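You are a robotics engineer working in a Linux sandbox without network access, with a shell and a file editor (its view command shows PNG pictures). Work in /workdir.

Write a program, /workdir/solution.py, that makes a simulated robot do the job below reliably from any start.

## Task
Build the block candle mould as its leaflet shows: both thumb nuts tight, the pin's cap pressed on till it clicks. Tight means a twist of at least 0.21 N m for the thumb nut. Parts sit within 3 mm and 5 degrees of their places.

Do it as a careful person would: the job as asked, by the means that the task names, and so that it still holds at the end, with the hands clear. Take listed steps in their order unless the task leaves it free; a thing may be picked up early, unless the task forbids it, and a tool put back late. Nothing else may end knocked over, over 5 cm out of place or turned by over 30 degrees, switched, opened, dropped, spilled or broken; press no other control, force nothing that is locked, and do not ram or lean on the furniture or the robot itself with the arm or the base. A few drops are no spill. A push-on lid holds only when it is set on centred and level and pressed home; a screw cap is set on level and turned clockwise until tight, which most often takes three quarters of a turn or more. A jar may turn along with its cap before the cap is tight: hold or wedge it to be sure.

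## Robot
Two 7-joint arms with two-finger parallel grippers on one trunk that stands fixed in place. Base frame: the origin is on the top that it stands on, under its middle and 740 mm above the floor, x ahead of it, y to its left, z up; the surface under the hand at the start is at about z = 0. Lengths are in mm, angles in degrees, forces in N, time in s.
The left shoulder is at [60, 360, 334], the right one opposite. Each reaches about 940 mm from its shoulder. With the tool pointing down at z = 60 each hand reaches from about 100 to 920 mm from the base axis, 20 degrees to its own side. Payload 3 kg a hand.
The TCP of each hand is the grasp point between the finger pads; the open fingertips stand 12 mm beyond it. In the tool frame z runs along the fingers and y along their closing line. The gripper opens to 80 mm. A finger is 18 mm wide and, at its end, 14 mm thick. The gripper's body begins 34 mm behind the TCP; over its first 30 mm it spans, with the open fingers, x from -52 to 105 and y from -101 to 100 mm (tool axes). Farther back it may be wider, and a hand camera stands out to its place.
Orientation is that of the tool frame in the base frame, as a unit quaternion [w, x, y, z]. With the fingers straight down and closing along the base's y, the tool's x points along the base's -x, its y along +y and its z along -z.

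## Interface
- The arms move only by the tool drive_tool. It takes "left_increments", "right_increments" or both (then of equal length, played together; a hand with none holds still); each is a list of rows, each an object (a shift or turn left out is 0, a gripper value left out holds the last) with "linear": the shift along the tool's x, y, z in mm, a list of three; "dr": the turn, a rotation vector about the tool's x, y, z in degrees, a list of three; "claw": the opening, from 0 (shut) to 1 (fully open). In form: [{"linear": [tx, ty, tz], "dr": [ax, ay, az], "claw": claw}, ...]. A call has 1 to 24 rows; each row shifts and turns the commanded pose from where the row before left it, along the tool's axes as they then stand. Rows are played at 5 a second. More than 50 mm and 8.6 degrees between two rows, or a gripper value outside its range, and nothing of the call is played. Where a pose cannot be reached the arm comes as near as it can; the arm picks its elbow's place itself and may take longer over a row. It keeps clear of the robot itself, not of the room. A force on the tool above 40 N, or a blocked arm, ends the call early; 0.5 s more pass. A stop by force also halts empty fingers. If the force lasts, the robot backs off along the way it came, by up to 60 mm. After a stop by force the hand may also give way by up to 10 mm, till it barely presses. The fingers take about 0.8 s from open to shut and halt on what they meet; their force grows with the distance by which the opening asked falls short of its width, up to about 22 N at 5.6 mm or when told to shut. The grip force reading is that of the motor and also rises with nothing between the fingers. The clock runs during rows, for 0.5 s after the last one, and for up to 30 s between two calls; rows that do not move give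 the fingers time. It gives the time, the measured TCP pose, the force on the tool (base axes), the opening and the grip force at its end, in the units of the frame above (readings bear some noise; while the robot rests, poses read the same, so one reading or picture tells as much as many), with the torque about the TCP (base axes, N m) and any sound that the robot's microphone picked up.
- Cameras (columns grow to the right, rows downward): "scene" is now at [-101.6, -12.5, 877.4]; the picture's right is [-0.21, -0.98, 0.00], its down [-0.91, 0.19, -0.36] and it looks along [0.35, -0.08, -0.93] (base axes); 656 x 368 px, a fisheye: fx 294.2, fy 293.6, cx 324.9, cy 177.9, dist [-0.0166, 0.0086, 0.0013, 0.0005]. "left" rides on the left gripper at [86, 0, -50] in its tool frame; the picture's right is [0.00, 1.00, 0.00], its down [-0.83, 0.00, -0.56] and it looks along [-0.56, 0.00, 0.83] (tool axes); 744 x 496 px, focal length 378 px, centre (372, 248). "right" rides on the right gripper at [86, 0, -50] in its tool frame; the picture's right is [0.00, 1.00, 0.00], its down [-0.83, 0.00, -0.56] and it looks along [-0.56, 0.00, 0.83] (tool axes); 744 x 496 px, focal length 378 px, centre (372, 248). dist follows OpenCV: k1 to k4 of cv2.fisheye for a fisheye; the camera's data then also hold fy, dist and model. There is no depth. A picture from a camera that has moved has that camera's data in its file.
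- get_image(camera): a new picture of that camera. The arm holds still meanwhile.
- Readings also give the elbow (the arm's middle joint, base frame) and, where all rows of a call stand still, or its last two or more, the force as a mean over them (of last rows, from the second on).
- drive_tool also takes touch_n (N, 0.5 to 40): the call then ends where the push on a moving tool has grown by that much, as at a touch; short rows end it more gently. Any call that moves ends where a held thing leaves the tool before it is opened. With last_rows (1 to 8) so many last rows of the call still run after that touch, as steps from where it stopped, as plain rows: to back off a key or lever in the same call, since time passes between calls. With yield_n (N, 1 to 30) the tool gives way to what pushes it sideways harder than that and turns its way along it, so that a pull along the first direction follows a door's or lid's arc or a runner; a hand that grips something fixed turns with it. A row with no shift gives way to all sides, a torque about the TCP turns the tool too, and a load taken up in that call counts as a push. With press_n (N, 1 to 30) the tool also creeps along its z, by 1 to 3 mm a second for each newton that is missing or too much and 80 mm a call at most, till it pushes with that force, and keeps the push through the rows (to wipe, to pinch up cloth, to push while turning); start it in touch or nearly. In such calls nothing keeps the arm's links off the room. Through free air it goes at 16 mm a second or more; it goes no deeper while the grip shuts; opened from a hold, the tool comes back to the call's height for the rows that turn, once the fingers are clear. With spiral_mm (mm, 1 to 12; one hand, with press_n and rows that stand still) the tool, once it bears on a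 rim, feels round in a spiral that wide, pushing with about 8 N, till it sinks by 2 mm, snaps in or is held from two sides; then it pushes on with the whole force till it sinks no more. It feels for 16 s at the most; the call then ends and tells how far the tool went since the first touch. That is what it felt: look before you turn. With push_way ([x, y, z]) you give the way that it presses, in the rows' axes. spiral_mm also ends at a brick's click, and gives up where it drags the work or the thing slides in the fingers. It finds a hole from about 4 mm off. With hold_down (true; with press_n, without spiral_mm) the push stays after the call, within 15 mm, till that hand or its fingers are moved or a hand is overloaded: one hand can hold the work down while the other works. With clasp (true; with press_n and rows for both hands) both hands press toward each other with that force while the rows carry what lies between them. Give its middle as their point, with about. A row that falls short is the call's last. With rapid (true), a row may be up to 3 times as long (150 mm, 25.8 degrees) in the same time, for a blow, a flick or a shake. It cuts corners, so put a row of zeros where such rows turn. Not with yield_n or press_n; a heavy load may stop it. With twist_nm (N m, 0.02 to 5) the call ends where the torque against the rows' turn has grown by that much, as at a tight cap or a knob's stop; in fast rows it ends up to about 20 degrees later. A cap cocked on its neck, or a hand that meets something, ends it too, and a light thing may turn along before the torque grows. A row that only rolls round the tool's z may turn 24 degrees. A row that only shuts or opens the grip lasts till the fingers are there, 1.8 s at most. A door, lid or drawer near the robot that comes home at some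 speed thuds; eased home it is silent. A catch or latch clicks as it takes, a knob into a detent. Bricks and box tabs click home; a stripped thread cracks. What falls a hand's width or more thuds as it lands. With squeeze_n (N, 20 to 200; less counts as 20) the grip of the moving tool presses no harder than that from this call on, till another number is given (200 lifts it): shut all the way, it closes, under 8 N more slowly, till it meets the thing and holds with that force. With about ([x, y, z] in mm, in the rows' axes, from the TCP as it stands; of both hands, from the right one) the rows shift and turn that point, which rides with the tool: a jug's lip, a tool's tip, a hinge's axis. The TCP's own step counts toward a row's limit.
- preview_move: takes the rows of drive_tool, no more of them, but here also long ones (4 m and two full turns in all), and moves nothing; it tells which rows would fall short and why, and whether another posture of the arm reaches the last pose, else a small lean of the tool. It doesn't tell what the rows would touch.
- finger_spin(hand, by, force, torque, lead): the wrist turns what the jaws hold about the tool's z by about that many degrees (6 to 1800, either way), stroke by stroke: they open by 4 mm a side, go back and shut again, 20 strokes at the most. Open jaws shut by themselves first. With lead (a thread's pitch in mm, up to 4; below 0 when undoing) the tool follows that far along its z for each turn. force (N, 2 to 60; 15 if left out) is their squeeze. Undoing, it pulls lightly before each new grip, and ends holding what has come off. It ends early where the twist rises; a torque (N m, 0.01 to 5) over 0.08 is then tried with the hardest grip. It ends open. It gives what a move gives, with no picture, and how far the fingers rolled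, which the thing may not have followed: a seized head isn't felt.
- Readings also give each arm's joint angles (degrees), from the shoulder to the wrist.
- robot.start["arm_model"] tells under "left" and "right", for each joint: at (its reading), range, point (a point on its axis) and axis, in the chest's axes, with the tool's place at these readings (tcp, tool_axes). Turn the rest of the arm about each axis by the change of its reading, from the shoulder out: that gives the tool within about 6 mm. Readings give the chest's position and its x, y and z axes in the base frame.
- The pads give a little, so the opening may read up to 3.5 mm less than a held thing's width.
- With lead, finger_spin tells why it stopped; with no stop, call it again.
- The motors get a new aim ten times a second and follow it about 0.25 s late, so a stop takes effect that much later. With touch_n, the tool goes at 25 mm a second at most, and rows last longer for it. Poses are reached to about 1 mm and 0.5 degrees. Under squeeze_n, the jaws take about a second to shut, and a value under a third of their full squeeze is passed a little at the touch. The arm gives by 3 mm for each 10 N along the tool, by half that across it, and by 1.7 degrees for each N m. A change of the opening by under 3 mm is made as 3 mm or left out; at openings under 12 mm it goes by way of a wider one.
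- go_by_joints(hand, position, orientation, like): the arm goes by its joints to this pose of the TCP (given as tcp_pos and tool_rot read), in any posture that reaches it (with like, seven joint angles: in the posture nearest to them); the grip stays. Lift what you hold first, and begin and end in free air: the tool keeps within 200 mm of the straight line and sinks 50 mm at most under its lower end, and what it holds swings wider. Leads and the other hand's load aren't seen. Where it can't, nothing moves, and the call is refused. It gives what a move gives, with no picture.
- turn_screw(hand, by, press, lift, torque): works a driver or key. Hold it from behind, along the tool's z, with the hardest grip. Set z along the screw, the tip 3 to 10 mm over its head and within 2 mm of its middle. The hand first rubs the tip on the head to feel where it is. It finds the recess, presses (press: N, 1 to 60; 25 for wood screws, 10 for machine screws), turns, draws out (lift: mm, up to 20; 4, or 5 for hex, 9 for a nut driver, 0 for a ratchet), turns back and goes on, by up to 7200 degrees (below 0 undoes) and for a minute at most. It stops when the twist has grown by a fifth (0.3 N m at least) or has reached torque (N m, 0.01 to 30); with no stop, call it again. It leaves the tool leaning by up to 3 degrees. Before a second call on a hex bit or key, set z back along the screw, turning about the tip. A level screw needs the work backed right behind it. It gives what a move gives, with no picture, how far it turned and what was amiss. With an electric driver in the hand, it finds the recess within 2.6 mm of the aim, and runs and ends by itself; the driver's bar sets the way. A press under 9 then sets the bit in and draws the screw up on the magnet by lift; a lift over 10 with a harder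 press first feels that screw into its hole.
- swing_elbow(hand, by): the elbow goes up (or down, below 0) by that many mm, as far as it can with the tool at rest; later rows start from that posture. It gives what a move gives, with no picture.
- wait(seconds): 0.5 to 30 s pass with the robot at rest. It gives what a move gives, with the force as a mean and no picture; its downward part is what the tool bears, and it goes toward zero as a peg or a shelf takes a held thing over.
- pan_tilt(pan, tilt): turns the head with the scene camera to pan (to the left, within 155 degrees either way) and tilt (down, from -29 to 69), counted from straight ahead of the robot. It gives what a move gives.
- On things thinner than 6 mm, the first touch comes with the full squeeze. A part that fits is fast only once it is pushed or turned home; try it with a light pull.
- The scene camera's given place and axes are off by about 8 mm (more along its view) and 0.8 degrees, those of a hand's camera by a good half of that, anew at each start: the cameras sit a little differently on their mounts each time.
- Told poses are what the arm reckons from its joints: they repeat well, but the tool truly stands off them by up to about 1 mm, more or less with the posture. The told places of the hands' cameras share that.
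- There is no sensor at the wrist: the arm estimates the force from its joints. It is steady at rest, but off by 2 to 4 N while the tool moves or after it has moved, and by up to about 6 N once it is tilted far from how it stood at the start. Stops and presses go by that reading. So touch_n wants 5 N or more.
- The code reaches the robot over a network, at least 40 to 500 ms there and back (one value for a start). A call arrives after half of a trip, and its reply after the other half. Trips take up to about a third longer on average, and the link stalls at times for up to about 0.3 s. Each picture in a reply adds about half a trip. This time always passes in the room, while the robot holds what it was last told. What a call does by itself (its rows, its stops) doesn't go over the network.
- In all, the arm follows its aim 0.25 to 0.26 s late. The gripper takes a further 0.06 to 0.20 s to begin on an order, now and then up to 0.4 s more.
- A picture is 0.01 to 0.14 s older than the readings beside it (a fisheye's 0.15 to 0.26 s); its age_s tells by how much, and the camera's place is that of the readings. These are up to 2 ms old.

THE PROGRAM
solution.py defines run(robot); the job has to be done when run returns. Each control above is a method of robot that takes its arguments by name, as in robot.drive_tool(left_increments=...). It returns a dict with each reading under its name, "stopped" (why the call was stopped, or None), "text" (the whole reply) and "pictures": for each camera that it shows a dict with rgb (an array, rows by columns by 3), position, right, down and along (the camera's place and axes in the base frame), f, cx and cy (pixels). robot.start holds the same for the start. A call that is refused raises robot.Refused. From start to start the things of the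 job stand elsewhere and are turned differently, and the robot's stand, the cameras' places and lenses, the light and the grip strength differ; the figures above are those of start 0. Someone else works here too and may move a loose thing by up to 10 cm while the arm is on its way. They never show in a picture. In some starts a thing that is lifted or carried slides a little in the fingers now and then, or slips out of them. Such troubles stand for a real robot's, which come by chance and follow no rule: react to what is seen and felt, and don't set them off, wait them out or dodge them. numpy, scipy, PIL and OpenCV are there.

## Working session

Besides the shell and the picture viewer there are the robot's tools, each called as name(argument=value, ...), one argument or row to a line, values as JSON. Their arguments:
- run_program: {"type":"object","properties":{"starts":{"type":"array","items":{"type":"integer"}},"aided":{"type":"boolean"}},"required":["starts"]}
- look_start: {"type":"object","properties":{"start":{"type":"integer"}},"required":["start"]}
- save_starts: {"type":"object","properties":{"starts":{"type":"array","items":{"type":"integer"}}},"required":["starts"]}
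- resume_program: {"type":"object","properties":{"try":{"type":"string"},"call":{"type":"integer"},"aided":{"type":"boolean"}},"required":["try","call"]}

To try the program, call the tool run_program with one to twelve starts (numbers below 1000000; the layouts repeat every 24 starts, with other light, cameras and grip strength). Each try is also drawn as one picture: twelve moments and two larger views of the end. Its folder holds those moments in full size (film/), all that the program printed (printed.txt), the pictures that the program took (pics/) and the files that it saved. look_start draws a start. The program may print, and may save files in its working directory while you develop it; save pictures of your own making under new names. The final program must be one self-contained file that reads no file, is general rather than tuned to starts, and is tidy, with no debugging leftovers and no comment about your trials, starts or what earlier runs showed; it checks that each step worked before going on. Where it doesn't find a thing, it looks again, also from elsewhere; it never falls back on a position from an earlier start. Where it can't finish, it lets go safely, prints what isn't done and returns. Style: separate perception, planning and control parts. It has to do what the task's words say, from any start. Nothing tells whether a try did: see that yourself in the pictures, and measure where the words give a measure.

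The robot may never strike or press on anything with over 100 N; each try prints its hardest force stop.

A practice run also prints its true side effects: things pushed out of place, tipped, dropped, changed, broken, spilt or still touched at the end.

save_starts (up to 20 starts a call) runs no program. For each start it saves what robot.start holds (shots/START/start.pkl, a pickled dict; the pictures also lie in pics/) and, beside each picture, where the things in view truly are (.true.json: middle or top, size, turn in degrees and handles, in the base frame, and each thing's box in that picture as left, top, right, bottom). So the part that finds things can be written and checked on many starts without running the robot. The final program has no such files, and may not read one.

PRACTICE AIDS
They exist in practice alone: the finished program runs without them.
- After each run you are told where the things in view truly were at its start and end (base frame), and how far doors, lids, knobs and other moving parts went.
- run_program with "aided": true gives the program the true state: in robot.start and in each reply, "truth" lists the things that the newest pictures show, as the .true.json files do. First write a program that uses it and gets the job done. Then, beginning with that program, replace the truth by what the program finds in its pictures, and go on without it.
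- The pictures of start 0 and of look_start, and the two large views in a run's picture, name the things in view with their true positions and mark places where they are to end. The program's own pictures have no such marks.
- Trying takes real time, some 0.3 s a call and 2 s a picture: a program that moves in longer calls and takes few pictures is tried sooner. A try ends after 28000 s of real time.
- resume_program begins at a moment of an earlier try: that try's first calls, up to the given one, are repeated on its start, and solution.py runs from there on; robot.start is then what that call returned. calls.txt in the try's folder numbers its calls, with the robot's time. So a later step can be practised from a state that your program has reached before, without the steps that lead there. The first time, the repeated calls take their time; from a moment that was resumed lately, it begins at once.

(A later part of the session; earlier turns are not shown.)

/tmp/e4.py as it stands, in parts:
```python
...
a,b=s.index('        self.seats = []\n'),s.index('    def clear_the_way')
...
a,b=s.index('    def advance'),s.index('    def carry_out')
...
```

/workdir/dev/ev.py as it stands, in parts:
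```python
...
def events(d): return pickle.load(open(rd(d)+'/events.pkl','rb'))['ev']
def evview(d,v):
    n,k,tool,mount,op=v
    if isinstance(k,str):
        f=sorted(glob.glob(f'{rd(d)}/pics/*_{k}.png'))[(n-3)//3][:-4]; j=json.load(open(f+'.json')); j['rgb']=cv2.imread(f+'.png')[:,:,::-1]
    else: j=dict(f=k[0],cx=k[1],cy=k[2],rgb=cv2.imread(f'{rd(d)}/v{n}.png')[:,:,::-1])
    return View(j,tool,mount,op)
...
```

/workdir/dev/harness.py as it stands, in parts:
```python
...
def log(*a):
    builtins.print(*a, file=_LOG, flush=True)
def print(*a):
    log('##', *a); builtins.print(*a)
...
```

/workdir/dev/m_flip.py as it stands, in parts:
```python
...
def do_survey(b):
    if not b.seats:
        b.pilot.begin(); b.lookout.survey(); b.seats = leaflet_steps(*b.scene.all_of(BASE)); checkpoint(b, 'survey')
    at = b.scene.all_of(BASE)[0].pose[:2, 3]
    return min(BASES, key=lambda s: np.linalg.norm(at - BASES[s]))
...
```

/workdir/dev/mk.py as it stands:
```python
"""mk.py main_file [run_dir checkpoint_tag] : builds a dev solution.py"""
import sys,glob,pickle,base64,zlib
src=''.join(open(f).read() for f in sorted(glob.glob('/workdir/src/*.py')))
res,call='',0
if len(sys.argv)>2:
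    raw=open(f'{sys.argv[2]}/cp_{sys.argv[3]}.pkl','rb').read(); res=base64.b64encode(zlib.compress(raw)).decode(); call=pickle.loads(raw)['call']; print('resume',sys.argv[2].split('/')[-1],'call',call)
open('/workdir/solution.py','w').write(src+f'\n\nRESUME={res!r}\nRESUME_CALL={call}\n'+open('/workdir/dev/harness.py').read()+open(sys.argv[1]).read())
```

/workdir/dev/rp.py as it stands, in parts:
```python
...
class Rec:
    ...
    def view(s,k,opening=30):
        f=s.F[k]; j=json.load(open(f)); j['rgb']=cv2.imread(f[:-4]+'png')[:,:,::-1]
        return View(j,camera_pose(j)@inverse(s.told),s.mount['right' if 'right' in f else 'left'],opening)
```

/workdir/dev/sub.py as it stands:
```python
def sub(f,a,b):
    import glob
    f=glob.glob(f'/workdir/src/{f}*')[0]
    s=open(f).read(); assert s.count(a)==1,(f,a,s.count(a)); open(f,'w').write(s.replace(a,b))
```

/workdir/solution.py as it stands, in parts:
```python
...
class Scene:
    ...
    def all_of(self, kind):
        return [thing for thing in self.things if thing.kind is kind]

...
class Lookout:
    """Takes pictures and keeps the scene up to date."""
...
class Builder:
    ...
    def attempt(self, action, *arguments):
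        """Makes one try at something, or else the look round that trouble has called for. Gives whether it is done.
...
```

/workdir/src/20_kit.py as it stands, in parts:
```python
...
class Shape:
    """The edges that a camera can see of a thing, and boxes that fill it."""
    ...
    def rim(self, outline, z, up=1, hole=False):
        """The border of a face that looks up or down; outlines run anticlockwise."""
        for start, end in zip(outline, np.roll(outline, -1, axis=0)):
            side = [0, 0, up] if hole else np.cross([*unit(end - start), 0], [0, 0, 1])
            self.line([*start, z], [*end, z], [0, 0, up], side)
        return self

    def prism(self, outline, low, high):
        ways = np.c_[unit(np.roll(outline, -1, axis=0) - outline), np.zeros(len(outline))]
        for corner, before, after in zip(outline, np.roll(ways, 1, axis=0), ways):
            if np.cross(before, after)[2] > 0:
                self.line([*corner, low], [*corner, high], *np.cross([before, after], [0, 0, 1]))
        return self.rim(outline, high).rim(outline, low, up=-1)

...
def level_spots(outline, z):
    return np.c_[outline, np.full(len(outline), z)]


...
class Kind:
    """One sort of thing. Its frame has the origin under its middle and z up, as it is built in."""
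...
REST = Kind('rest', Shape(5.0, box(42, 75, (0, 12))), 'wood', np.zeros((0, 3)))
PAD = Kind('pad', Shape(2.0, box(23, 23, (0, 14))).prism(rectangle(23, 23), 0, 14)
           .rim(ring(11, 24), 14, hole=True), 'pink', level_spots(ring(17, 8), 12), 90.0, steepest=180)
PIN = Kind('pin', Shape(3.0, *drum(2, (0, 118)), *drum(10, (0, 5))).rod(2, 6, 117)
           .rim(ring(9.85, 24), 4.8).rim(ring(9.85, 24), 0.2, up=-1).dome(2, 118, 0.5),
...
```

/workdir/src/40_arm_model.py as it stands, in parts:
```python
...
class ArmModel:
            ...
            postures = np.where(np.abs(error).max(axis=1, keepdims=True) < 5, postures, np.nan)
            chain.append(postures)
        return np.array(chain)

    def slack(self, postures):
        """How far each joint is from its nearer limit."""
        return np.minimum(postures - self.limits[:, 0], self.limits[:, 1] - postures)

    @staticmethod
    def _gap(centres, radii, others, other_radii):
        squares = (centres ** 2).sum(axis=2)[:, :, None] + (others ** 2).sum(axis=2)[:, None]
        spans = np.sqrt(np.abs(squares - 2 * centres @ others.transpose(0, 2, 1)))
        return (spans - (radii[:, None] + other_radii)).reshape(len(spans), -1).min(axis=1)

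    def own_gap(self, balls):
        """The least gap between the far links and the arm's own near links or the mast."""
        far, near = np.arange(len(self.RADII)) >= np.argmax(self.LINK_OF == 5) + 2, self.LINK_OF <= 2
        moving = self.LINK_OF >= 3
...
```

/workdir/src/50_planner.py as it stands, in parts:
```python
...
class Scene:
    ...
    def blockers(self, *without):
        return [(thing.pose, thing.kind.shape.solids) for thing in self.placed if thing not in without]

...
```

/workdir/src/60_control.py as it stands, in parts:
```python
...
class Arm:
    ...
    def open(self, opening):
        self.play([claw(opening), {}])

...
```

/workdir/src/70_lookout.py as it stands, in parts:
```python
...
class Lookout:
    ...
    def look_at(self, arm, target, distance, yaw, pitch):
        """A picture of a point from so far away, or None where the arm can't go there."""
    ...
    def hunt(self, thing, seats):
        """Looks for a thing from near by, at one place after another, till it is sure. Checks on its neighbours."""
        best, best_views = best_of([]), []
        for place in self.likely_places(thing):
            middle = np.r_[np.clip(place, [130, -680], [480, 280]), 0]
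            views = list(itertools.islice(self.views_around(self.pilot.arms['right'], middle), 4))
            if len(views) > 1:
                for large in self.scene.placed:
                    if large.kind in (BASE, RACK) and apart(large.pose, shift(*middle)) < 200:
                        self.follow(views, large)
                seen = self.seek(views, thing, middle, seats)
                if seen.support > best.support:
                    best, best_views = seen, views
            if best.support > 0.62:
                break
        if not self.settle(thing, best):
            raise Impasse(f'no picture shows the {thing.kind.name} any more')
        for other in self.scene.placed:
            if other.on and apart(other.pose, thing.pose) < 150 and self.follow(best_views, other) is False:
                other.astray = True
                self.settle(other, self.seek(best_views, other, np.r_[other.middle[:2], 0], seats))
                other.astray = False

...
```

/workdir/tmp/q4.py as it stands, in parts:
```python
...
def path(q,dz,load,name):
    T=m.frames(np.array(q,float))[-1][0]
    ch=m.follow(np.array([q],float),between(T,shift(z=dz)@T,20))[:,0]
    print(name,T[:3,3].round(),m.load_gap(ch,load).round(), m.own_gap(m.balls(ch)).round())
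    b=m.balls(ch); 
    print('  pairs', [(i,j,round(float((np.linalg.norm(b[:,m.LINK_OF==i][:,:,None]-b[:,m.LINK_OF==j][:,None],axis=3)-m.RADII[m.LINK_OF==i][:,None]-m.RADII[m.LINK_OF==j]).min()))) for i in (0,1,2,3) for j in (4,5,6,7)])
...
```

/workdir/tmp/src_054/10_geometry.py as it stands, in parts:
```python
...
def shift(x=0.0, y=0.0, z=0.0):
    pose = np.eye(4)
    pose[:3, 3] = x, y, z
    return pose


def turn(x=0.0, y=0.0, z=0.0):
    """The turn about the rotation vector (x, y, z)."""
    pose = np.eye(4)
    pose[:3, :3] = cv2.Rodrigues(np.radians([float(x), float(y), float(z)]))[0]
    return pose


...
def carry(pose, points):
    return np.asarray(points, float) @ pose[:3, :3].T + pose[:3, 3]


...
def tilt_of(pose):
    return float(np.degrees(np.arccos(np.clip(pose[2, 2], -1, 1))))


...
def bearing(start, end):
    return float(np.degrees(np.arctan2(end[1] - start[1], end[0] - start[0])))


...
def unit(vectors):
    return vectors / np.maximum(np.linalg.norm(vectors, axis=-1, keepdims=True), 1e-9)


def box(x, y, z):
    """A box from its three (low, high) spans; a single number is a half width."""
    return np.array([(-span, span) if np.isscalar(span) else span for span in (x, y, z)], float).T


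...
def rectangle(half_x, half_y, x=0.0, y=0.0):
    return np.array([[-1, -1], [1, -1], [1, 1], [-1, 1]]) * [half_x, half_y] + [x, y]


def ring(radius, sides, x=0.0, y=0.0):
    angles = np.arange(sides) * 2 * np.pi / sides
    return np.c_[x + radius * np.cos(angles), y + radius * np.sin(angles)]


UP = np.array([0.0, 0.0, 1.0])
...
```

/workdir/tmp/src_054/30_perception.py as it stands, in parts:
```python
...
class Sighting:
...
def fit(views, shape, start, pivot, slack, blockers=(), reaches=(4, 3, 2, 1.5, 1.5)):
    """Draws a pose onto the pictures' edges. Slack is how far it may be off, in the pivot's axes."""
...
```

View /workdir/tmp/m.png

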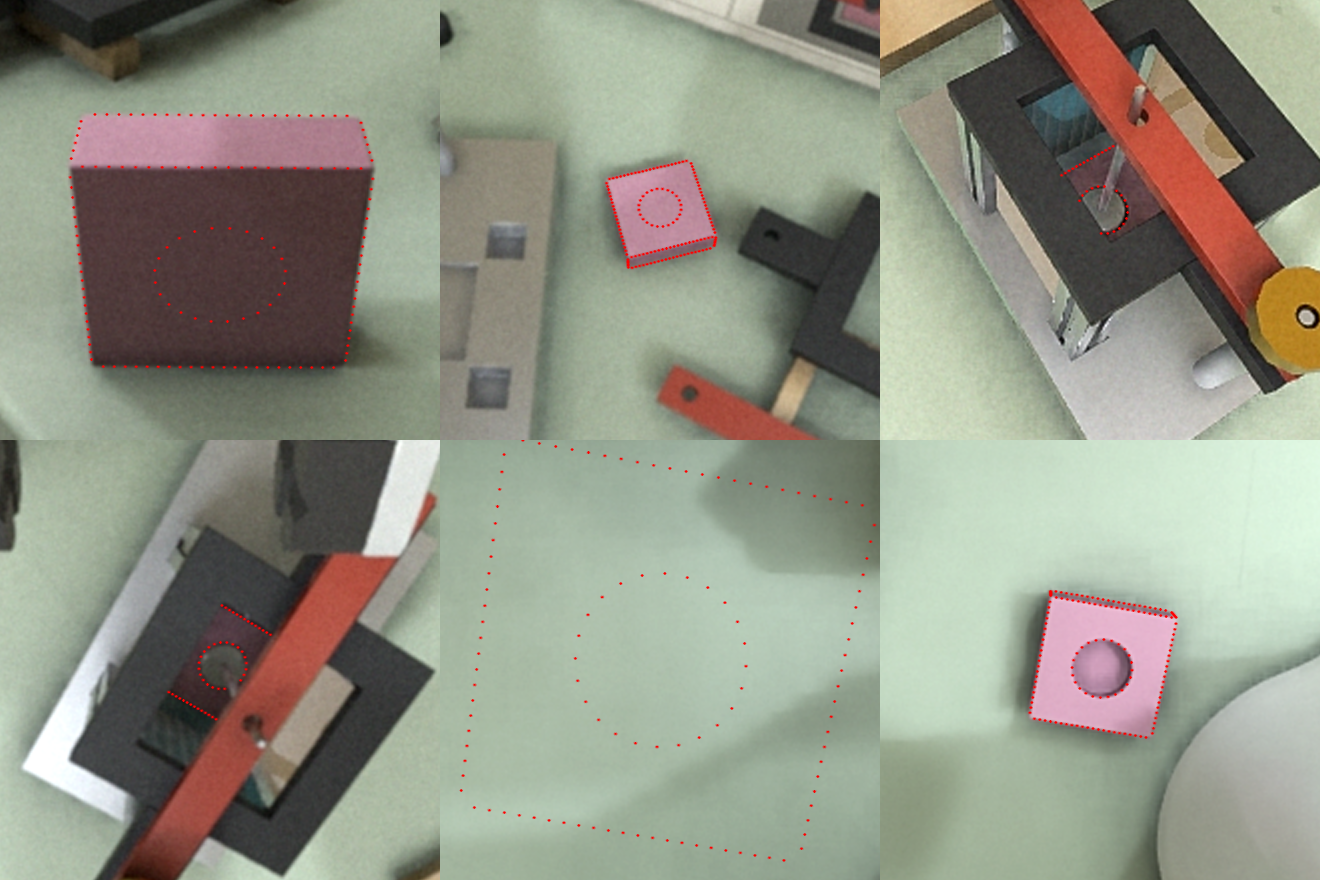

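```bash
cd /workdir; cat > dev/t_pocket2.py <<'E'
exec(open('/workdir/dev/ev.py').read().split("if __name__")[0])
import os
POCKET = Shape(2.0, box(23, 23, (0, 14))).rim(ring(11, 24), 14, hole=True)
for d in sorted(glob.glob('/workdir/runs/0[3-6]*')):
    if not os.path.exists(d+'/events.pkl'): continue
    try: E=events(d)
    except Exception as e: continue
    done=set()
    for i,e in enumerate(E):
        if e['name']!='pad' or e['support']<0.85 or not 45<tilt_of(e['pose'])<135 or 'fronts' not in e: continue
        for v,fr in zip(e['views'],e['fronts']):
            if v[0] in done or not os.path.exists(f'{d}/v{v[0]}.png'): continue
            done.add(v[0]); view=evview(d,v); view.in_front=fr
            for flip in (0,1):
                pose=e['pose']@(shift(z=14)@turn(x=180) if flip else shift())
                f=unit(view.eye-pose[:3,3])@pose[:3,2]
                if f>0.15:
                    s=fit([view],POCKET,pose,pose,np.array([.6,.6,.3,.01,.01,.01]),e['blockers'],(3,2,1.5))
                    print(d[-12:],i,v[0],flip,round(f,2),round(np.linalg.norm(view.eye-pose[:3,3])),s.points,round(s.support,2),round(tilt_of(e['pose'])))
E
OMP_NUM_THREADS=1 timeout 500 python3 dev/t_pocket2.py | head -70; cat dev/m_flip.py; cat dev/m_hang.py; cat dev/sub.py; cat src/10_geometry.py | sed -n 1,176p | grep -n "^def " 
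```

```text
/039_start13 16 72 0 0.36 383 24 0.75 90
/039_start13 16 75 1 0.18 383 24 0.0 90
/039_start13 16 78 0 0.36 384 24 0.79 90
/039_start13 23 85 0 0.18 174 0 0.0 90
/039_start13 24 87 0 0.23 135 16 0.94 91
/039_start13 26 93 0 0.21 114 0 0.0 95
/039_start13 40 130 0 0.28 379 0 0.0 95
/039_start13 40 133 0 0.43 397 0 0.0 95
/039_start13 50 140 0 0.2 659 0 0.0 95
/039_start13 50 143 0 0.19 604 0 0.0 95
/039_start13 61 146 0 0.2 659 0 0.0 95
/039_start13 61 149 0 0.19 604 0 0.0 95
/039_start13 70 152 0 0.2 660 0 0.0 95
/039_start13 70 155 0 0.19 604 0 0.0 95
/039_start13 79 158 0 0.2 660 0 0.0 95
/039_start13 79 161 0 0.19 604 0 0.0 95
/041_start11 50 114 0 0.46 388 24 1.0 91
/041_start11 74 121 0 0.31 343 0 0.0 91
/041_start11 74 123 0 0.77 144 24 1.0 91
048_start223 47 119 1 0.38 384 24 0.75 89
048_start223 47 122 1 0.42 392 24 1.0 89
048_start223 97 190 0 0.35 385 24 0.33 90
048_start223 97 193 1 0.41 382 24 0.71 90
048_start223 113 204 0 0.25 370 24 0.96 90
060_start217 23 67 1 0.43 402 24 0.25 90
060_start217 23 70 0 0.33 393 24 0.79 90
060_start217 42 82 0 0.2 150 6 0.17 87
060_start217 43 88 0 0.2 125 0 0.0 90
BASES={0: (145, -137), 1: (382, -413), 2: (385, -112), 3: (359, -105), 4: (322, -411), 5: (320, -207), 6: (367, -115), 7: (260, -130), 8: (279, -117), 9: (401, -111), 10: (364, -397), 11: (319, -158), 12: (387, -308), 13: (191, -74), 14: (304, -81), 15: (326, -393), 16: (309, -168), 17: (295, -106), 18: (255, -106), 19: (349, -123), 20: (308, -413), 21: (349, -392), 22: (178, -53), 23: (329, -36)}
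def do_survey(b):
    if not b.seats:
        b.pilot.begin(); b.lookout.survey(); b.seats = leaflet_steps(*b.scene.all_of(BASE)); checkpoint(b, 'survey')
    at = b.scene.all_of(BASE)[0].pose[:2, 3]
    return min(BASES, key=lambda s: np.linalg.norm(at - BASES[s]))
_tipped = tipped
def tipped(kind, hold, tilt):
    if tilt != 180: return _tipped(kind, hold, tilt)
    poses = [FINGERS_DOWN @ turn(y=pitch) @ inverse(hold.pose) for pitch in range(-40, 71, 2)]
    for pose in sorted(poses, key=lambda pose: abs(tilt_of(pose) - tilt)):
        if abs(tilt_of(pose) - tilt) > 32: break
        for height in (0, 5):
            low = shift(*-carry(pose, [0, 0, kind.height / 2])[:2], height - carry(pose, kind.shape.skin)[:, 2].min())
            if hand_is_clear(np.zeros((0, 3)), [low @ pose @ hold.pose], opening_for(hold, False)): return [low @ pose]
    return []
def tip_to(b, thing, goal):
    spots = {tuple(s.pose[:3, 3]) for s in b.planner.bare_spots(thing)[:: 2 if thing.kind is PAD else 1][:3]}
    seats = [Seat(thing.kind, upright(*spot, yaw), 0, tilt=goal) for spot in spots for yaw in range(0, 360, 45)]
    t = time.process_time(); move = b.planner.direct(thing, seats, b.grip); log('plan', goal, round(time.process_time() - t))
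    if move is None: raise NoWay('no tip')
    log('TIP', goal, round(tilt_of(move.twin)))
    b.carry_out(move)
def dev_main(b, st):
    L = do_survey(b)
    if L in (15, 18):
        for chore in (b.make_room, b.clear_the_way):
            while not b.attempt(chore): pass
        while not b.seats[0].done: b.attempt(b.advance, b.seats[0])
        return
    kind = {8: NUT, 13: PAD, 6: CAP}[L]
    thing = max(b.scene.all_of(kind), key=lambda t: t.pose[0, 3])
    for goal in (90, 180, 90, 0):
        for k in range(5):
            if not b.upset and not b.grip and abs(tilt_of(thing.pose) - goal) < 10: break
            b.attempt(tip_to, b, thing, goal)
def _bar(n='centring bar'):
    t = [t for k, t in _TRUTH if t['name'] == n]
    return t[-1]['foot_top_z'] if t else None
_jog, _jogs = Arm.jog, [0]
def jog(self):
    _jogs[0] += 1
    before = _bar()
    if _jogs[0] > 1:
        _jog(self)
    log('INJECT jog', before, _bar())
Arm.jog = jog
_let_go = Builder.let_go
def let_go(self, arm, move):
    if move.seat.kind is BAR and move.seat.on and not _jogs[0]:
        level = (move.seat.pose @ move.twin @ inverse(arm.grip.pose))[2, 3]
        home = shift(z=level - arm.tool[2, 3]) @ arm.tool
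        for k in range(10):
            off = move.seat.pose[:2, 0] * (1.6 if k % 2 else -1.6)
            arm.drive([shift(z=3) @ home, shift(z=5) @ home, shift(*off, 5) @ home, shift(*off, 5) @ home])
            arm.sink(level - 3, 1.5, touch_n=7)
            arm.open(26)
            if _bar()[0] > 118: break
            arm.drive([shift(z=2) @ home, home, home])
            arm.shut()
    _let_go(self, arm, move)
Builder.let_go = let_go
_tighten = Builder.tighten
def tighten(self, seat):
    _tighten(self, seat)
    log('INJECT tightened', seat.strokes, seat.fast, _bar(), [t['foot_top_z'] for k, t in _TRUTH if t['name'] == 'thumb nut'][-2:])
    if all(s.fast for s in self.seats if s.kind is NUT) and not self.effort[self.free_bar]:
        self.free_bar()
Builder.tighten = tighten
def dev_main(b, st):
    b.build()
_steps = leaflet_steps
def leaflet_steps(base):
    return [s for s in _steps(base) if s.kind not in (FLUTED_WALL, SMOOTH_WALL)]
def sub(f,a,b):
    import glob
    f=glob.glob(f'/workdir/src/{f}*')[0]
    s=open(f).read(); assert s.count(a)==1,(f,a,s.count(a)); open(f,'w').write(s.replace(a,b))
58:def shift(x=0.0, y=0.0, z=0.0):
64:def turn(x=0.0, y=0.0, z=0.0):
71:def upright(x, y, z=0.0, yaw=0.0):
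75:def nudge(step):
80:def as_step(pose):
84:def inverse(pose):
88:def between(start, end, length, angle=8.0):
95:def carry(pose, points):
99:def yaw_of(pose):
103:def tilt_of(pose):
107:def turned_like(pose, yaw):
112:def levelled(pose, z):
116:def flattened(pose, pivot):
122:def apart(first, second):
127:def bearing(start, end):
131:def is_near(first, second, length, angle):
136:def unit(vectors):
140:def box(x, y, z):
145:def drum(radius, span, x=0.0):
152:def box_distance(points, boxes):
159:def box_skin(solid, spacing):
166:def rectangle(half_x, half_y, x=0.0, y=0.0):
170:def ring(radius, sides, x=0.0, y=0.0):
```

```bash
cd /workdir; cp -r src tmp/src_060; python3 - <<'E'
exec(open('dev/sub.py').read())
sub('20','''PAD = Kind('pad', Shape(2.0, box(23, 23, (0, 14))).prism(rectangle(23, 23), 0, 14)
           .rim(ring(11, 24), 14, hole=True), 'pink', level_spots(ring(17, 8), 12), 90.0, steepest=180)
''','''POCKET = Shape(2.0, box(23, 23, (0, 14))).rim(ring(11, 24), 14, hole=True)  # all that tells the pad's faces apart
PAD = Kind('pad', copy.copy(POCKET).prism(rectangle(23, 23), 0, 14), 'pink', level_spots(ring(17, 8), 12), 90.0,
           steepest=180)
''')
sub('70','''                break
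        if not self.settle(thing, best):
''','''                break
        if thing.kind is PAD and best_views and all(seat.part is not thing for seat in seats):
            best = self.tell_faces(best_views, best)
        if not self.settle(thing, best):
''')
sub('70','''    @staticmethod
    def settle(''','''    def tell_faces(self, views, seen):
        """A sighting of the pad, turned over if a good look at one face shows that the pocket is on the other."""
        middle, normal, over = carry(seen.pose, 7 * UP), seen.pose[:3, 2], shift(z=PAD.height) @ turn(x=180)
        aslant = (self.look_at(self.pilot.arms['right'], middle, 400, bearing((0, 0), normal) + yaw, pitch)
                  for pitch in (-5, 70) for yaw in (0, 180, 30, 210, -30, 150))
        for view in itertools.chain(views, filter(None, aslant)):
            facing = unit(view.eye - middle) @ normal
            face = seen.pose if facing > 0 else seen.pose @ over
            rim = fit([view], POCKET, face, face, (0.8, 0.8, 0.4, 0.1, 0.1, 0.1), self.scene.blockers(), (3, 2, 1.5))
            log('  FACE', round(facing, 2), rim.points, round(rim.support, 2))
            if abs(facing) > 0.4 and rim.points >= 16:
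                pose = face if rim.support > 0.5 else face @ over
                return Sighting(pose, seen.support, seen.points, seen.on if tilt_of(pose) < 45 else None)
        return seen

    @staticmethod
    def settle(''')
E
awk 'length>120{print FILENAME": "FNR}' src/*.py; sed -n 122,135p src/10_geometry.py; cat src/60_control.py
```

```text
src/70_lookout.py: 67
src/70_lookout.py: 258
src/80_job.py: 212
src/80_job.py: 213
def apart(first, second):
    """The level distance between two poses."""
    return float(np.linalg.norm(first[:2, 3] - second[:2, 3]))


def bearing(start, end):
    return float(np.degrees(np.arctan2(end[1] - start[1], end[0] - start[0])))


def is_near(first, second, length, angle):
    step = as_step(inverse(first) @ second)
    return np.linalg.norm(step[:3]) <= length and np.linalg.norm(step[3:]) <= angle




# ================================================================================================
# Control
# ================================================================================================

class Link:
    """The connection to the robot. It keeps the latest readings and counts the clicks that were heard."""

    def __init__(self, robot):
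        self.robot, self.readings, self.clicks = robot, robot.start, 0

    def call(self, name, **arguments):
        try:
            reply = getattr(self.robot, name)(**arguments)
        except self.robot.Refused as refusal:
            raise Refusal(f'{name} was refused: {refusal}') from None
        if 'clock' in reply:
            self.readings = reply
        sounds = ' '.join(line for line in reply['text'].splitlines() if line.startswith('heard'))
        self.clicks += 'snap' in sounds or 'click' in sounds
        return reply


def camera_pose(picture):
    pose = shift(*picture['position'])
    pose[:3, :3] = Rotation.from_matrix(np.c_[picture['right'], picture['down'], picture['along']]).as_matrix()
    return pose


def tool_pose(readings, side):
    pose = shift(*readings[f'{side}_tcp_pos'])
    pose[:3, :3] = Rotation.from_quat(np.roll(readings[f'{side}_tool_rot'], -1)).as_matrix()
    return pose


def rows_through(poses):
    """The rows that take the tool from the first pose through the others."""
    steps = [as_step(inverse(start) @ end) for start, end in zip(poses, poses[1:])]
    return [{'linear': step[:3].tolist(), 'dr': step[3:].tolist()} for step in steps]


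def claw(opening):
    return {'claw': float(np.clip(opening / 80, 0, 1))}


class Arm:
    """One arm with its gripper and its camera."""

    def __init__(self, link, side, model, told_mount):
        self.link, self.side, self.model = link, side, model
        self.told_mount, self.mount, self.zeros, self.calibrated = told_mount, told_mount, np.zeros(7), False
        self.grip = None

    def reading(self, name):
        return np.array(self.link.readings[f'{self.side}_{name}'], float)

    @property
    def posture(self):
        return self.reading('joint angles')

    @property
    def tool(self):
        """The tool's pose as told, corrected for the errors of the joints' zeros."""
        return tool_pose(self.link.readings, self.side) @ self.model.strays(self.posture, self.zeros)[0]

    @property
    def opening(self):
        return float(self.reading('gripper_width'))

    def look(self):
        """A new picture. The tool's turn is taken from the camera's axes, which are told more finely."""
        if self.has_lost_part:
            raise Trouble(f'the fingers of the {self.side} hand have closed to {self.opening:.0f} mm')
        picture = self.link.call('get_image', camera=self.side)['pictures'][self.side]
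        tool = camera_pose(picture) @ inverse(self.told_mount)
        tool[:3, 3] = self.reading('tcp_pos')
        tool = tool @ self.model.strays(self.posture, self.zeros)[0]
        view = View(picture, tool, self.mount, self.opening, self.posture)
        return view if self.grip is None else self.grip.watch(view)

    def correct(self, views):
        """Applies the calibration to pictures that were taken before it."""
        for view in views:
            view.mount = self.model.strays(view.posture, self.zeros)[0] @ self.mount

    @property
    def has_lost_part(self):
        return self.grip is not None and abs(self.opening - self.grip.opening) > min(3, self.grip.opening / 2)

    @property
    def load(self):
        """Points on the part in the hand, in the tool's frame, or None."""
        return self.grip and carry(self.grip.pose, self.grip.thing.kind.shape.skin[::5])

    def play(self, rows, **options):
        return self.link.call('drive_tool', **{f'{self.side}_increments': rows}, **options)

    def drive(self, poses, **options):
        """Moves the tool through poses, one to a row. Gives why it was stopped, or None."""
        rows = rows_through([self.tool, *poses])
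        for first in range(0, len(rows), 24):
            stopped = self.play(rows[first:first + 24], **options)['stopped']
            if stopped:
                return stopped
        return None

    def can_reach(self, poses):
        rows = rows_through([self.tool, *poses])
        return 'fall short' not in self.link.call('preview_move', **{f'{self.side}_increments': rows})['text']

    def glide(self, goal, pace=12.0, **options):
        """Moves the tool in a straight line through free air and lets it come to rest."""
        for _ in range(2):
            stopped = self.drive([*between(self.tool, goal, pace, 5), goal], **options)
            if stopped and not ('touch_n' in options and is_near(self.tool, goal, 3.5, 2)):
                raise (Trouble if self.has_lost_part else Bump)(f'the {self.side} hand was stopped: {stopped}')
            if stopped or is_near(self.tool, goal, 2, 1.5):
                return
        if not is_near(self.tool, goal, 4, 2.5):
            raise Shortfall(f'the {self.side} hand fell short of its aim')

    def approach(self, pose, points, within=0.35):
        """Comes down onto a pose, anew till some points of the tool's frame are plumb over their aims.

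        The joints stick on short steps, so each correction is made on a way up and down again.
        """
        for _ in range(6):
            miss = np.linalg.norm((carry(self.tool, points) - carry(pose, points))[:, :2], axis=1).max()
            if miss <= within:
                break
            aim = self.tool @ nudge((1 if miss > 1 else 0.7) * as_step(inverse(self.tool) @ pose))
            self.drive([shift(z=height) @ aim for height in (3, 6, 4, 2, 0)])

    def lower(self, depth, pace=2.0, **options):
        """Moves the aim straight down, or up for a depth below 0. Gives why it was stopped, or None."""
        return self.drive(between(self.tool, shift(z=-depth) @ self.tool, pace), **options)

    def sink(self, height, pace=2.0, **options):
        """Moves straight down to a height and eases off if it is held up. Gives how far above that it is."""
        stopped = self.lower(self.tool[2, 3] - height, pace, **options)
        short = self.tool[2, 3] - height
        if short > 1.5 and not stopped:
            self.lower(1 - short)
        return short

    def feel(self, reach, force):
        """Presses down and feels round in a spiral for a hole."""
        self.play([{}] * 2, press_n=force, spiral_mm=reach, push_way=(-self.tool[2, :3]).tolist())

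    def press(self, height, force):
        """Presses down in short steps, no lower than a height, till something clicks, and eases off."""
        clicks, idle, aim = self.link.clicks, self.reading('wrist_force')[2], self.tool[2, 3]
        while self.link.clicks == clicks and self.reading('wrist_force')[2] - idle < force and aim > height - 25:
            aim -= 1.2
            if self.lower(1.2):
                return
            if self.tool[2, 3] < height:
                break
        self.lower(min(aim - self.tool[2, 3], 0), 4)

    def haul(self, step):
        """Drags what the hand holds along a level step, till the fingers ride up on it. Gives how far it went."""
        start, aim, grip, idle = self.tool, self.tool[:3, 3], self.opening, self.reading('wrist_force')
        for _ in range(16):
            gone, force = (self.tool - start)[:3, 3], self.reading('wrist_force') - idle
            left = (step - gone) * [1, 1, 0]
            if left @ unit(step) < 3 or self.opening < grip - 3 or np.linalg.norm(force) > 27 or gone[2] > 2.5:
                break
            move = 4 * unit(left) + UP * np.clip(force[2] / 5, 0, 1)
            if self.drive(between(self.tool, shift(*move) @ self.tool, 2)):
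                aim = self.tool[:3, 3]
                break
            aim = aim + move
        self.drive([shift(*self.tool[:3, 3] - aim) @ self.tool])
        return (self.tool - start)[:3, 3] * [1, 1, 0]

    def drag(self, step):
        """Bears lightly on what lies under the fingertips and slides it through a level step. Gives how far."""
        self.sink(self.tool[2, 3] - 12, touch_n=6)
        start = self.tool
        self.drive(between(start, shift(*step) @ start, 4), press_n=8, push_way=(-start[2, :3]).tolist())
        return (self.tool - start)[:3, 3] * [1, 1, 0]

    def jog(self):
        """Knocks what lies loose between the open fingers from side to side."""
        start, sways = shift(z=1) @ self.tool, np.outer((1, -1, 1), (2, 3.3, 4, 5, 6, 6))
        self.drive([start @ shift(y=sway) for sway in (*sways.flat, 0, 0)])

    def swing(self, posture):
        pose = self.model.frames(posture)[-1][0]
        quaternion = np.roll(Rotation.from_matrix(pose[:3, :3]).as_quat(), 1)
        reply = self.link.call('go_by_joints', hand=self.side, position=pose[:3, 3].tolist(),
                               orientation=quaternion.tolist(), like=posture.tolist())
        if reply['stopped']:
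            raise Trouble(f'the {self.side} arm was stopped: {reply["stopped"]}')

    def open(self, opening):
        self.play([claw(opening), {}])

    def shut(self):
        self.open(0)


class Wrench:
    """Turns a nut with the hardest grip, stroke by stroke, from the pose that the hand has."""

    def __init__(self, arm, axis, opening):
        self.arm, self.axis, self.start, self.opening = arm, axis, arm.tool, opening
        self.push = 0.0  # the force on the hand at the end of the last turn

    def stroke(self, angle=STROKE, **options):
        """Grips, turns clockwise through an angle, lets go and turns back. Gives whether a twist ended the turn."""
        arm, poses = self.arm, stroke_poses(self.axis, self.start, angle)
        poses = [shift(z=-down) @ pose for down, pose in zip(np.linspace(0, 0.7, len(poses)), poses)]
        if not is_near(arm.tool, self.start, 1.8, 2):
            arm.glide(self.start)
        stopped = arm.play([claw(0), *rows_through(poses)], **options)['stopped']
        width, self.push = arm.opening, np.linalg.norm(arm.reading('wrist_force'))
        log('  stroke', options, stopped, width, round(self.push), round(yaw_of(self.start @ inverse(arm.tool))))
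        if stopped:
            poses = [*stroke_poses(self.axis, self.start, yaw_of(self.start @ inverse(arm.tool)))[:-1], arm.tool]
        arm.play([claw(self.opening), *rows_through(poses[::-1])])
        if self.push > 22 or abs(width - 26.5) > 3:
            raise Trouble(f'the grip on a nut was {width:.0f} mm wide and pushed with {self.push:.0f} N')
        return bool(stopped)

    def tighten(self, seat, twist):
        """Runs a seat's nut down and draws it on till the fingers slip. Gives whether it then takes a twist at once.

        The reading of the twist is noisy, so it counts only where it has ended three strokes out of four.
        """
        while seat.strokes < STROKES / 2:
            self.stroke()
            seat.strokes += 1
        for rounds in range(5):
            felt = []
            while sum(felt[-4:]) < 3:
                if len(felt) > 0.7 * STROKES:
                    return False
                felt.append(self.stroke(twist_nm=twist))
                seat.strokes += not felt[-1]
            self.stroke(0.6 * STROKE)
            if self.push < 10:  # else the fingers roll off the nut, and would drag the mould along
                self.stroke(0.6 * STROKE)
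            if rounds and len(felt) <= 4:
                return True
        return False

    def undo(self):
        """Turns a nut that has caught its thread back, till a light pull lifts it off. It stays in the grip."""
        arm, poses = self.arm, stroke_poses(self.axis, self.start, -STROKE / 2)
        for _ in range(12):
            arm.play([claw(0), *rows_through(poses)])
            if not arm.lower(-10, 1, touch_n=7):
                return arm.glide(shift(z=10) @ self.start)
            arm.open(self.opening)
            arm.glide(self.start)
        raise Trouble('a nut does not come off its stud')


class Pilot:
    """Takes the arms through free air and along routes. One arm works while the other is parked."""

    def __init__(self, arms, planner):
        self.arms, self.planner, self.working, self.route = arms, planner, arms['right'], None

    def begin(self):
        for arm in self.arms.values():
            arm.glide(shift(-60, 0, max(400 - arm.tool[2, 3], 0)) @ arm.tool, pace=30)
        self.arms['left'].swing(PARKED['left'])

    def park(self):
        self.travel(self.working, PARKED[self.working.side])

    def travel(self, arm, posture):
        if self.working is not arm:
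            self.park()
            self.working = arm
        start = arm.posture
        way = self.planner.way(arm.side, start, posture, arm.load)
        if way is None:
            raise Refusal(f'there is no free way for the {arm.side} arm')
        for end in way:
            for stage in np.linspace(start, end, int(np.abs(end - start)[:6].max() / 70) + 2)[1:]:
                self.swing(arm, start, stage)
                start = stage

    def swing(self, arm, start, end, splits=2):
        """A swing by the joints. One that the robot refuses is made in halves."""
        try:
            arm.swing(end)
        except Refusal:
            if not splits:
                raise
            self.swing(arm, start, (start + end) / 2, splits - 1)
            self.swing(arm, (start + end) / 2, end, splits - 1)

    def enter(self, route):
        """Goes to a route's gate and has the robot check the way down from there and up again."""
        arm, way = self.arms[route.side], [route.above, route.lifted, route.work, *route.stroke[::-4][::-1]]
        try:
            self.travel(arm, route.posture)
            arm.play([{}])
            if not arm.can_reach([*way, *way[-2::-1], route.gate]):
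                raise Refusal(f'the {arm.side} arm would fall short on its way down')
        except Refusal:
            self.planner.refused.append(route)
            raise
        self.route = route

    def leave(self, until='gate'):
        """Goes straight up and then back along the route that was entered, if any."""
        arm, route = self.working, self.route
        if route is not None:
            stages = [(shift(z=route.lifted[2, 3] - arm.tool[2, 3]) @ arm.tool, 6), (route.above, 12)]
            for goal, pace in stages + [(route.gate, 20)] * (until == 'gate'):
                if goal is route.gate or arm.tool[2, 3] < goal[2, 3] - 3:
                    with contextlib.suppress(Shortfall):
                        arm.glide(goal, pace)
            if until == 'gate':
                self.route = None
```

```bash
cd /workdir; for n in 671 846 848; do grep -B4 -A3 "^$n " runs/060_start223/log.txt | cut -c1-260; echo; done
```

```text
668 1247s drive l 2  p [ 188.9 -165.8  138.3] z [0.01 0.  ] F [-1.4  0.  -0.4] M [ 0.14 -0.09 -0.2 ] w 36.0   
669 1250s drive l 9  p [ 189.  -165.8  138.3] z [ 0. -0.] F [-0.1 -5.9 -0.3] M [ 0.04  0.12 -0.11] w 27.0 [  66   16   10  129   -5   34 -134]  
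  stroke {} None 27.0 6 60
670 1253s drive l 9  p [ 188.9 -165.2  137.9] z [ 0. -0.] F [-1.9 -0.3  0.1] M [ 0.16 -0.13 -0.16] w 35.0 [ 73  16   3 129  -2  34 -76]  
671 1254s drive l 9  p [ 189.2 -165.5  139.1] z [ 0. -0.] F [-1.9  0.4  0.3] M [ 0.07 -0.16 -0.06] w 25.8 [ 73  16   3 129  -2  34 -76] stopped in row 1 (left hand): the force on the tool passed its limit at 40 N (the readings are from after the stop); the com
  stroke {} stopped in row 1 (left hand): the force on the tool passed its limit at 40 N (the readings are from after the stop); the commanded pose is now the measured one 25.8 2 0
672 1255s drive l 2  p [ 189.1 -166.4  138.5] z [ 0. -0.] F [-2.   0.9  0.3] M [ 0.06 -0.11 -0.13] w 35.7   
673 1258s drive l 9  p [ 189.1 -166.   138.2] z [ 0. -0.] F [ 0.6  0.  -1.6] M [-0.02 -0.1  -0.11] w 25.9 [  62   17   14  129   -7   35 -132]  

843 1683s drive r 9  p [329.8 -95.6 139.9] z [-0. -0.] F [ 0.4 -1.8 -0.1] M [ 0.29 -0.28  0.09] w 35.7 [ 30  -6  15 160   4  26 -52]  
844 1685s drive r 9 {'twist_nm': 0.25} p [328.2 -95.9 139.6] z [-0.  0.] F [-0.7 -0.4  0.5] M [ 0.21 -0.33  0.25] w 27.0 [ 29  -6  16 160   4  26 -34] stopped in row 4 (right hand): the torque grew by the amount asked; the commanded pose is now the measured on
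  stroke {'twist_nm': 0.25} stopped in row 4 (right hand): the torque grew by the amount asked; the commanded pose is now the measured one 27.0 1 18
845 1686s drive r 4  p [329.5 -95.4 140.1] z [-0. -0.] F [-0.1 -1.2 -0.2] M [ 0.13 -0.19  0.2 ] w 35.0   
846 1688s drive r 9 {'twist_nm': 0.25} p [328.5 -95.3 140.3] z [-0. -0.] F [ 0.3 -1.1 -0.7] M [ 0.13 -0.1   0.14] w 25.3 [ 30  -6  15 160   4  26 -52] stopped in row 1 (right hand): the force on the tool passed its limit at 40 N (the readings are from after th
  stroke {'twist_nm': 0.25} stopped in row 1 (right hand): the force on the tool passed its limit at 40 N (the readings are from after the stop); the commanded pose is now the measured one 25.3 1 0
847 1689s drive r 2  p [328.5 -95.3 140.2] z [-0. -0.] F [ 0.7 -1.6 -0.8] M [ 0.19 -0.11  0.14] w 35.4   
848 1690s drive r 9 {'twist_nm': 0.25} p [328.5 -95.5 140.2] z [-0. -0.] F [-0.8 -1.7  0.8] M [ 0.24 -0.13  0.09] w 25.3 [ 30  -6  15 160   4  26 -52] stopped in row 1 (right hand): the force on the tool passed its limit at 40 N (the readings are from after th

845 1686s drive r 4  p [329.5 -95.4 140.1] z [-0. -0.] F [-0.1 -1.2 -0.2] M [ 0.13 -0.19  0.2 ] w 35.0   
846 1688s drive r 9 {'twist_nm': 0.25} p [328.5 -95.3 140.3] z [-0. -0.] F [ 0.3 -1.1 -0.7] M [ 0.13 -0.1   0.14] w 25.3 [ 30  -6  15 160   4  26 -52] stopped in row 1 (right hand): the force on the tool passed its limit at 40 N (the readings are from after th
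  stroke {'twist_nm': 0.25} stopped in row 1 (right hand): the force on the tool passed its limit at 40 N (the readings are from after the stop); the commanded pose is now the measured one 25.3 1 0
847 1689s drive r 2  p [328.5 -95.3 140.2] z [-0. -0.] F [ 0.7 -1.6 -0.8] M [ 0.19 -0.11  0.14] w 35.4   
848 1690s drive r 9 {'twist_nm': 0.25} p [328.5 -95.5 140.2] z [-0. -0.] F [-0.8 -1.7  0.8] M [ 0.24 -0.13  0.09] w 25.3 [ 30  -6  15 160   4  26 -52] stopped in row 1 (right hand): the force on the tool passed its limit at 40 N (the readings are from after th
  stroke {'twist_nm': 0.25} stopped in row 1 (right hand): the force on the tool passed its limit at 40 N (the readings are from after the stop); the commanded pose is now the measured one 25.3 2 0
849 1691s drive r 2  p [328.5 -95.5 140.2] z [-0. -0.] F [-0.1 -1.5 -0.2] M [ 0.27 -0.1   0.11] w 35.4   
850 1693s drive r 6  p [328.  -95.7 140.1] z [-0. -0.] F [-5.1 -1.3  3.5] M [ 0.28 -0.4   0.04] w 25.3   
```

```bash
cd /workdir; python3 - <<'E'
exec(open('dev/sub.py').read())
sub('60',"        return bool(stopped)\n","        return 'the torque grew' in (stopped or '')\n")
E
grep -h "stroke {'twist" runs/056*/log.txt runs/060*/log.txt | sed -E 's/[0-9.-]+//g' | sort | uniq -c | cut -c1-220
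python3 - <<'E'
s=open('/workdir/dev/m_flip.py').read().split('def dev_main')[0]
s+='''
_tell = Lookout.tell_faces
def tell(self, views, seen):
    seen = Sighting(seen.pose @ shift(z=14) @ turn(x=180), seen.support, seen.points, None)
    out = _tell(self, views[:1] if _N[0] % 2 else views, seen)
    t = [t for k, t in _TRUTH if 'pad' in t['name']]
    log('INJECT told', round(tilt_of(seen.pose)), '->', round(tilt_of(out.pose)), out.pose[:3, 2].round(2), t and t[-1])
    return out
Lookout.tell_faces = tell
def dev_main(b, st):
    L = do_survey(b)
    thing, = b.scene.all_of(PAD)
    for goal in (90, 180)[:1 + L % 2]:
        for k in range(5):
            if not b.upset and not b.grip and abs(tilt_of(thing.pose) - goal) < 10: break
            b.attempt(tip_to, b, thing, goal)
    for seat in b.seats[:2]:
        while not seat.done: b.attempt(b.advance, seat)
'''
open('/workdir/dev/m_pad.py','w').write(s)
E
python3 dev/mk.py dev/m_pad.py; python3 -c "import ast;ast.parse(open('/workdir/solution.py').read())"
```

```text
    327   stroke {'twist_nm': } None   
     57   stroke {'twist_nm': } stopped in row  (left hand): the torque grew by the amount asked; the commanded pose is now the measured one   
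      2   stroke {'twist_nm': } stopped in row  (right hand): the force on the tool passed its limit at  N (the readings are from after the stop); the commanded pose is now the measured one   
    162   stroke {'twist_nm': } stopped in row  (right hand): the torque grew by the amount asked; the commanded pose is now the measured one   
```

```bash
cd /workdir; python3 - <<'E'
exec(open('dev/sub.py').read())
sub('60',"'the torque grew' in","'torque' in")
E
python3 dev/mk.py dev/m_pad.py
```

```text
(no output)
```

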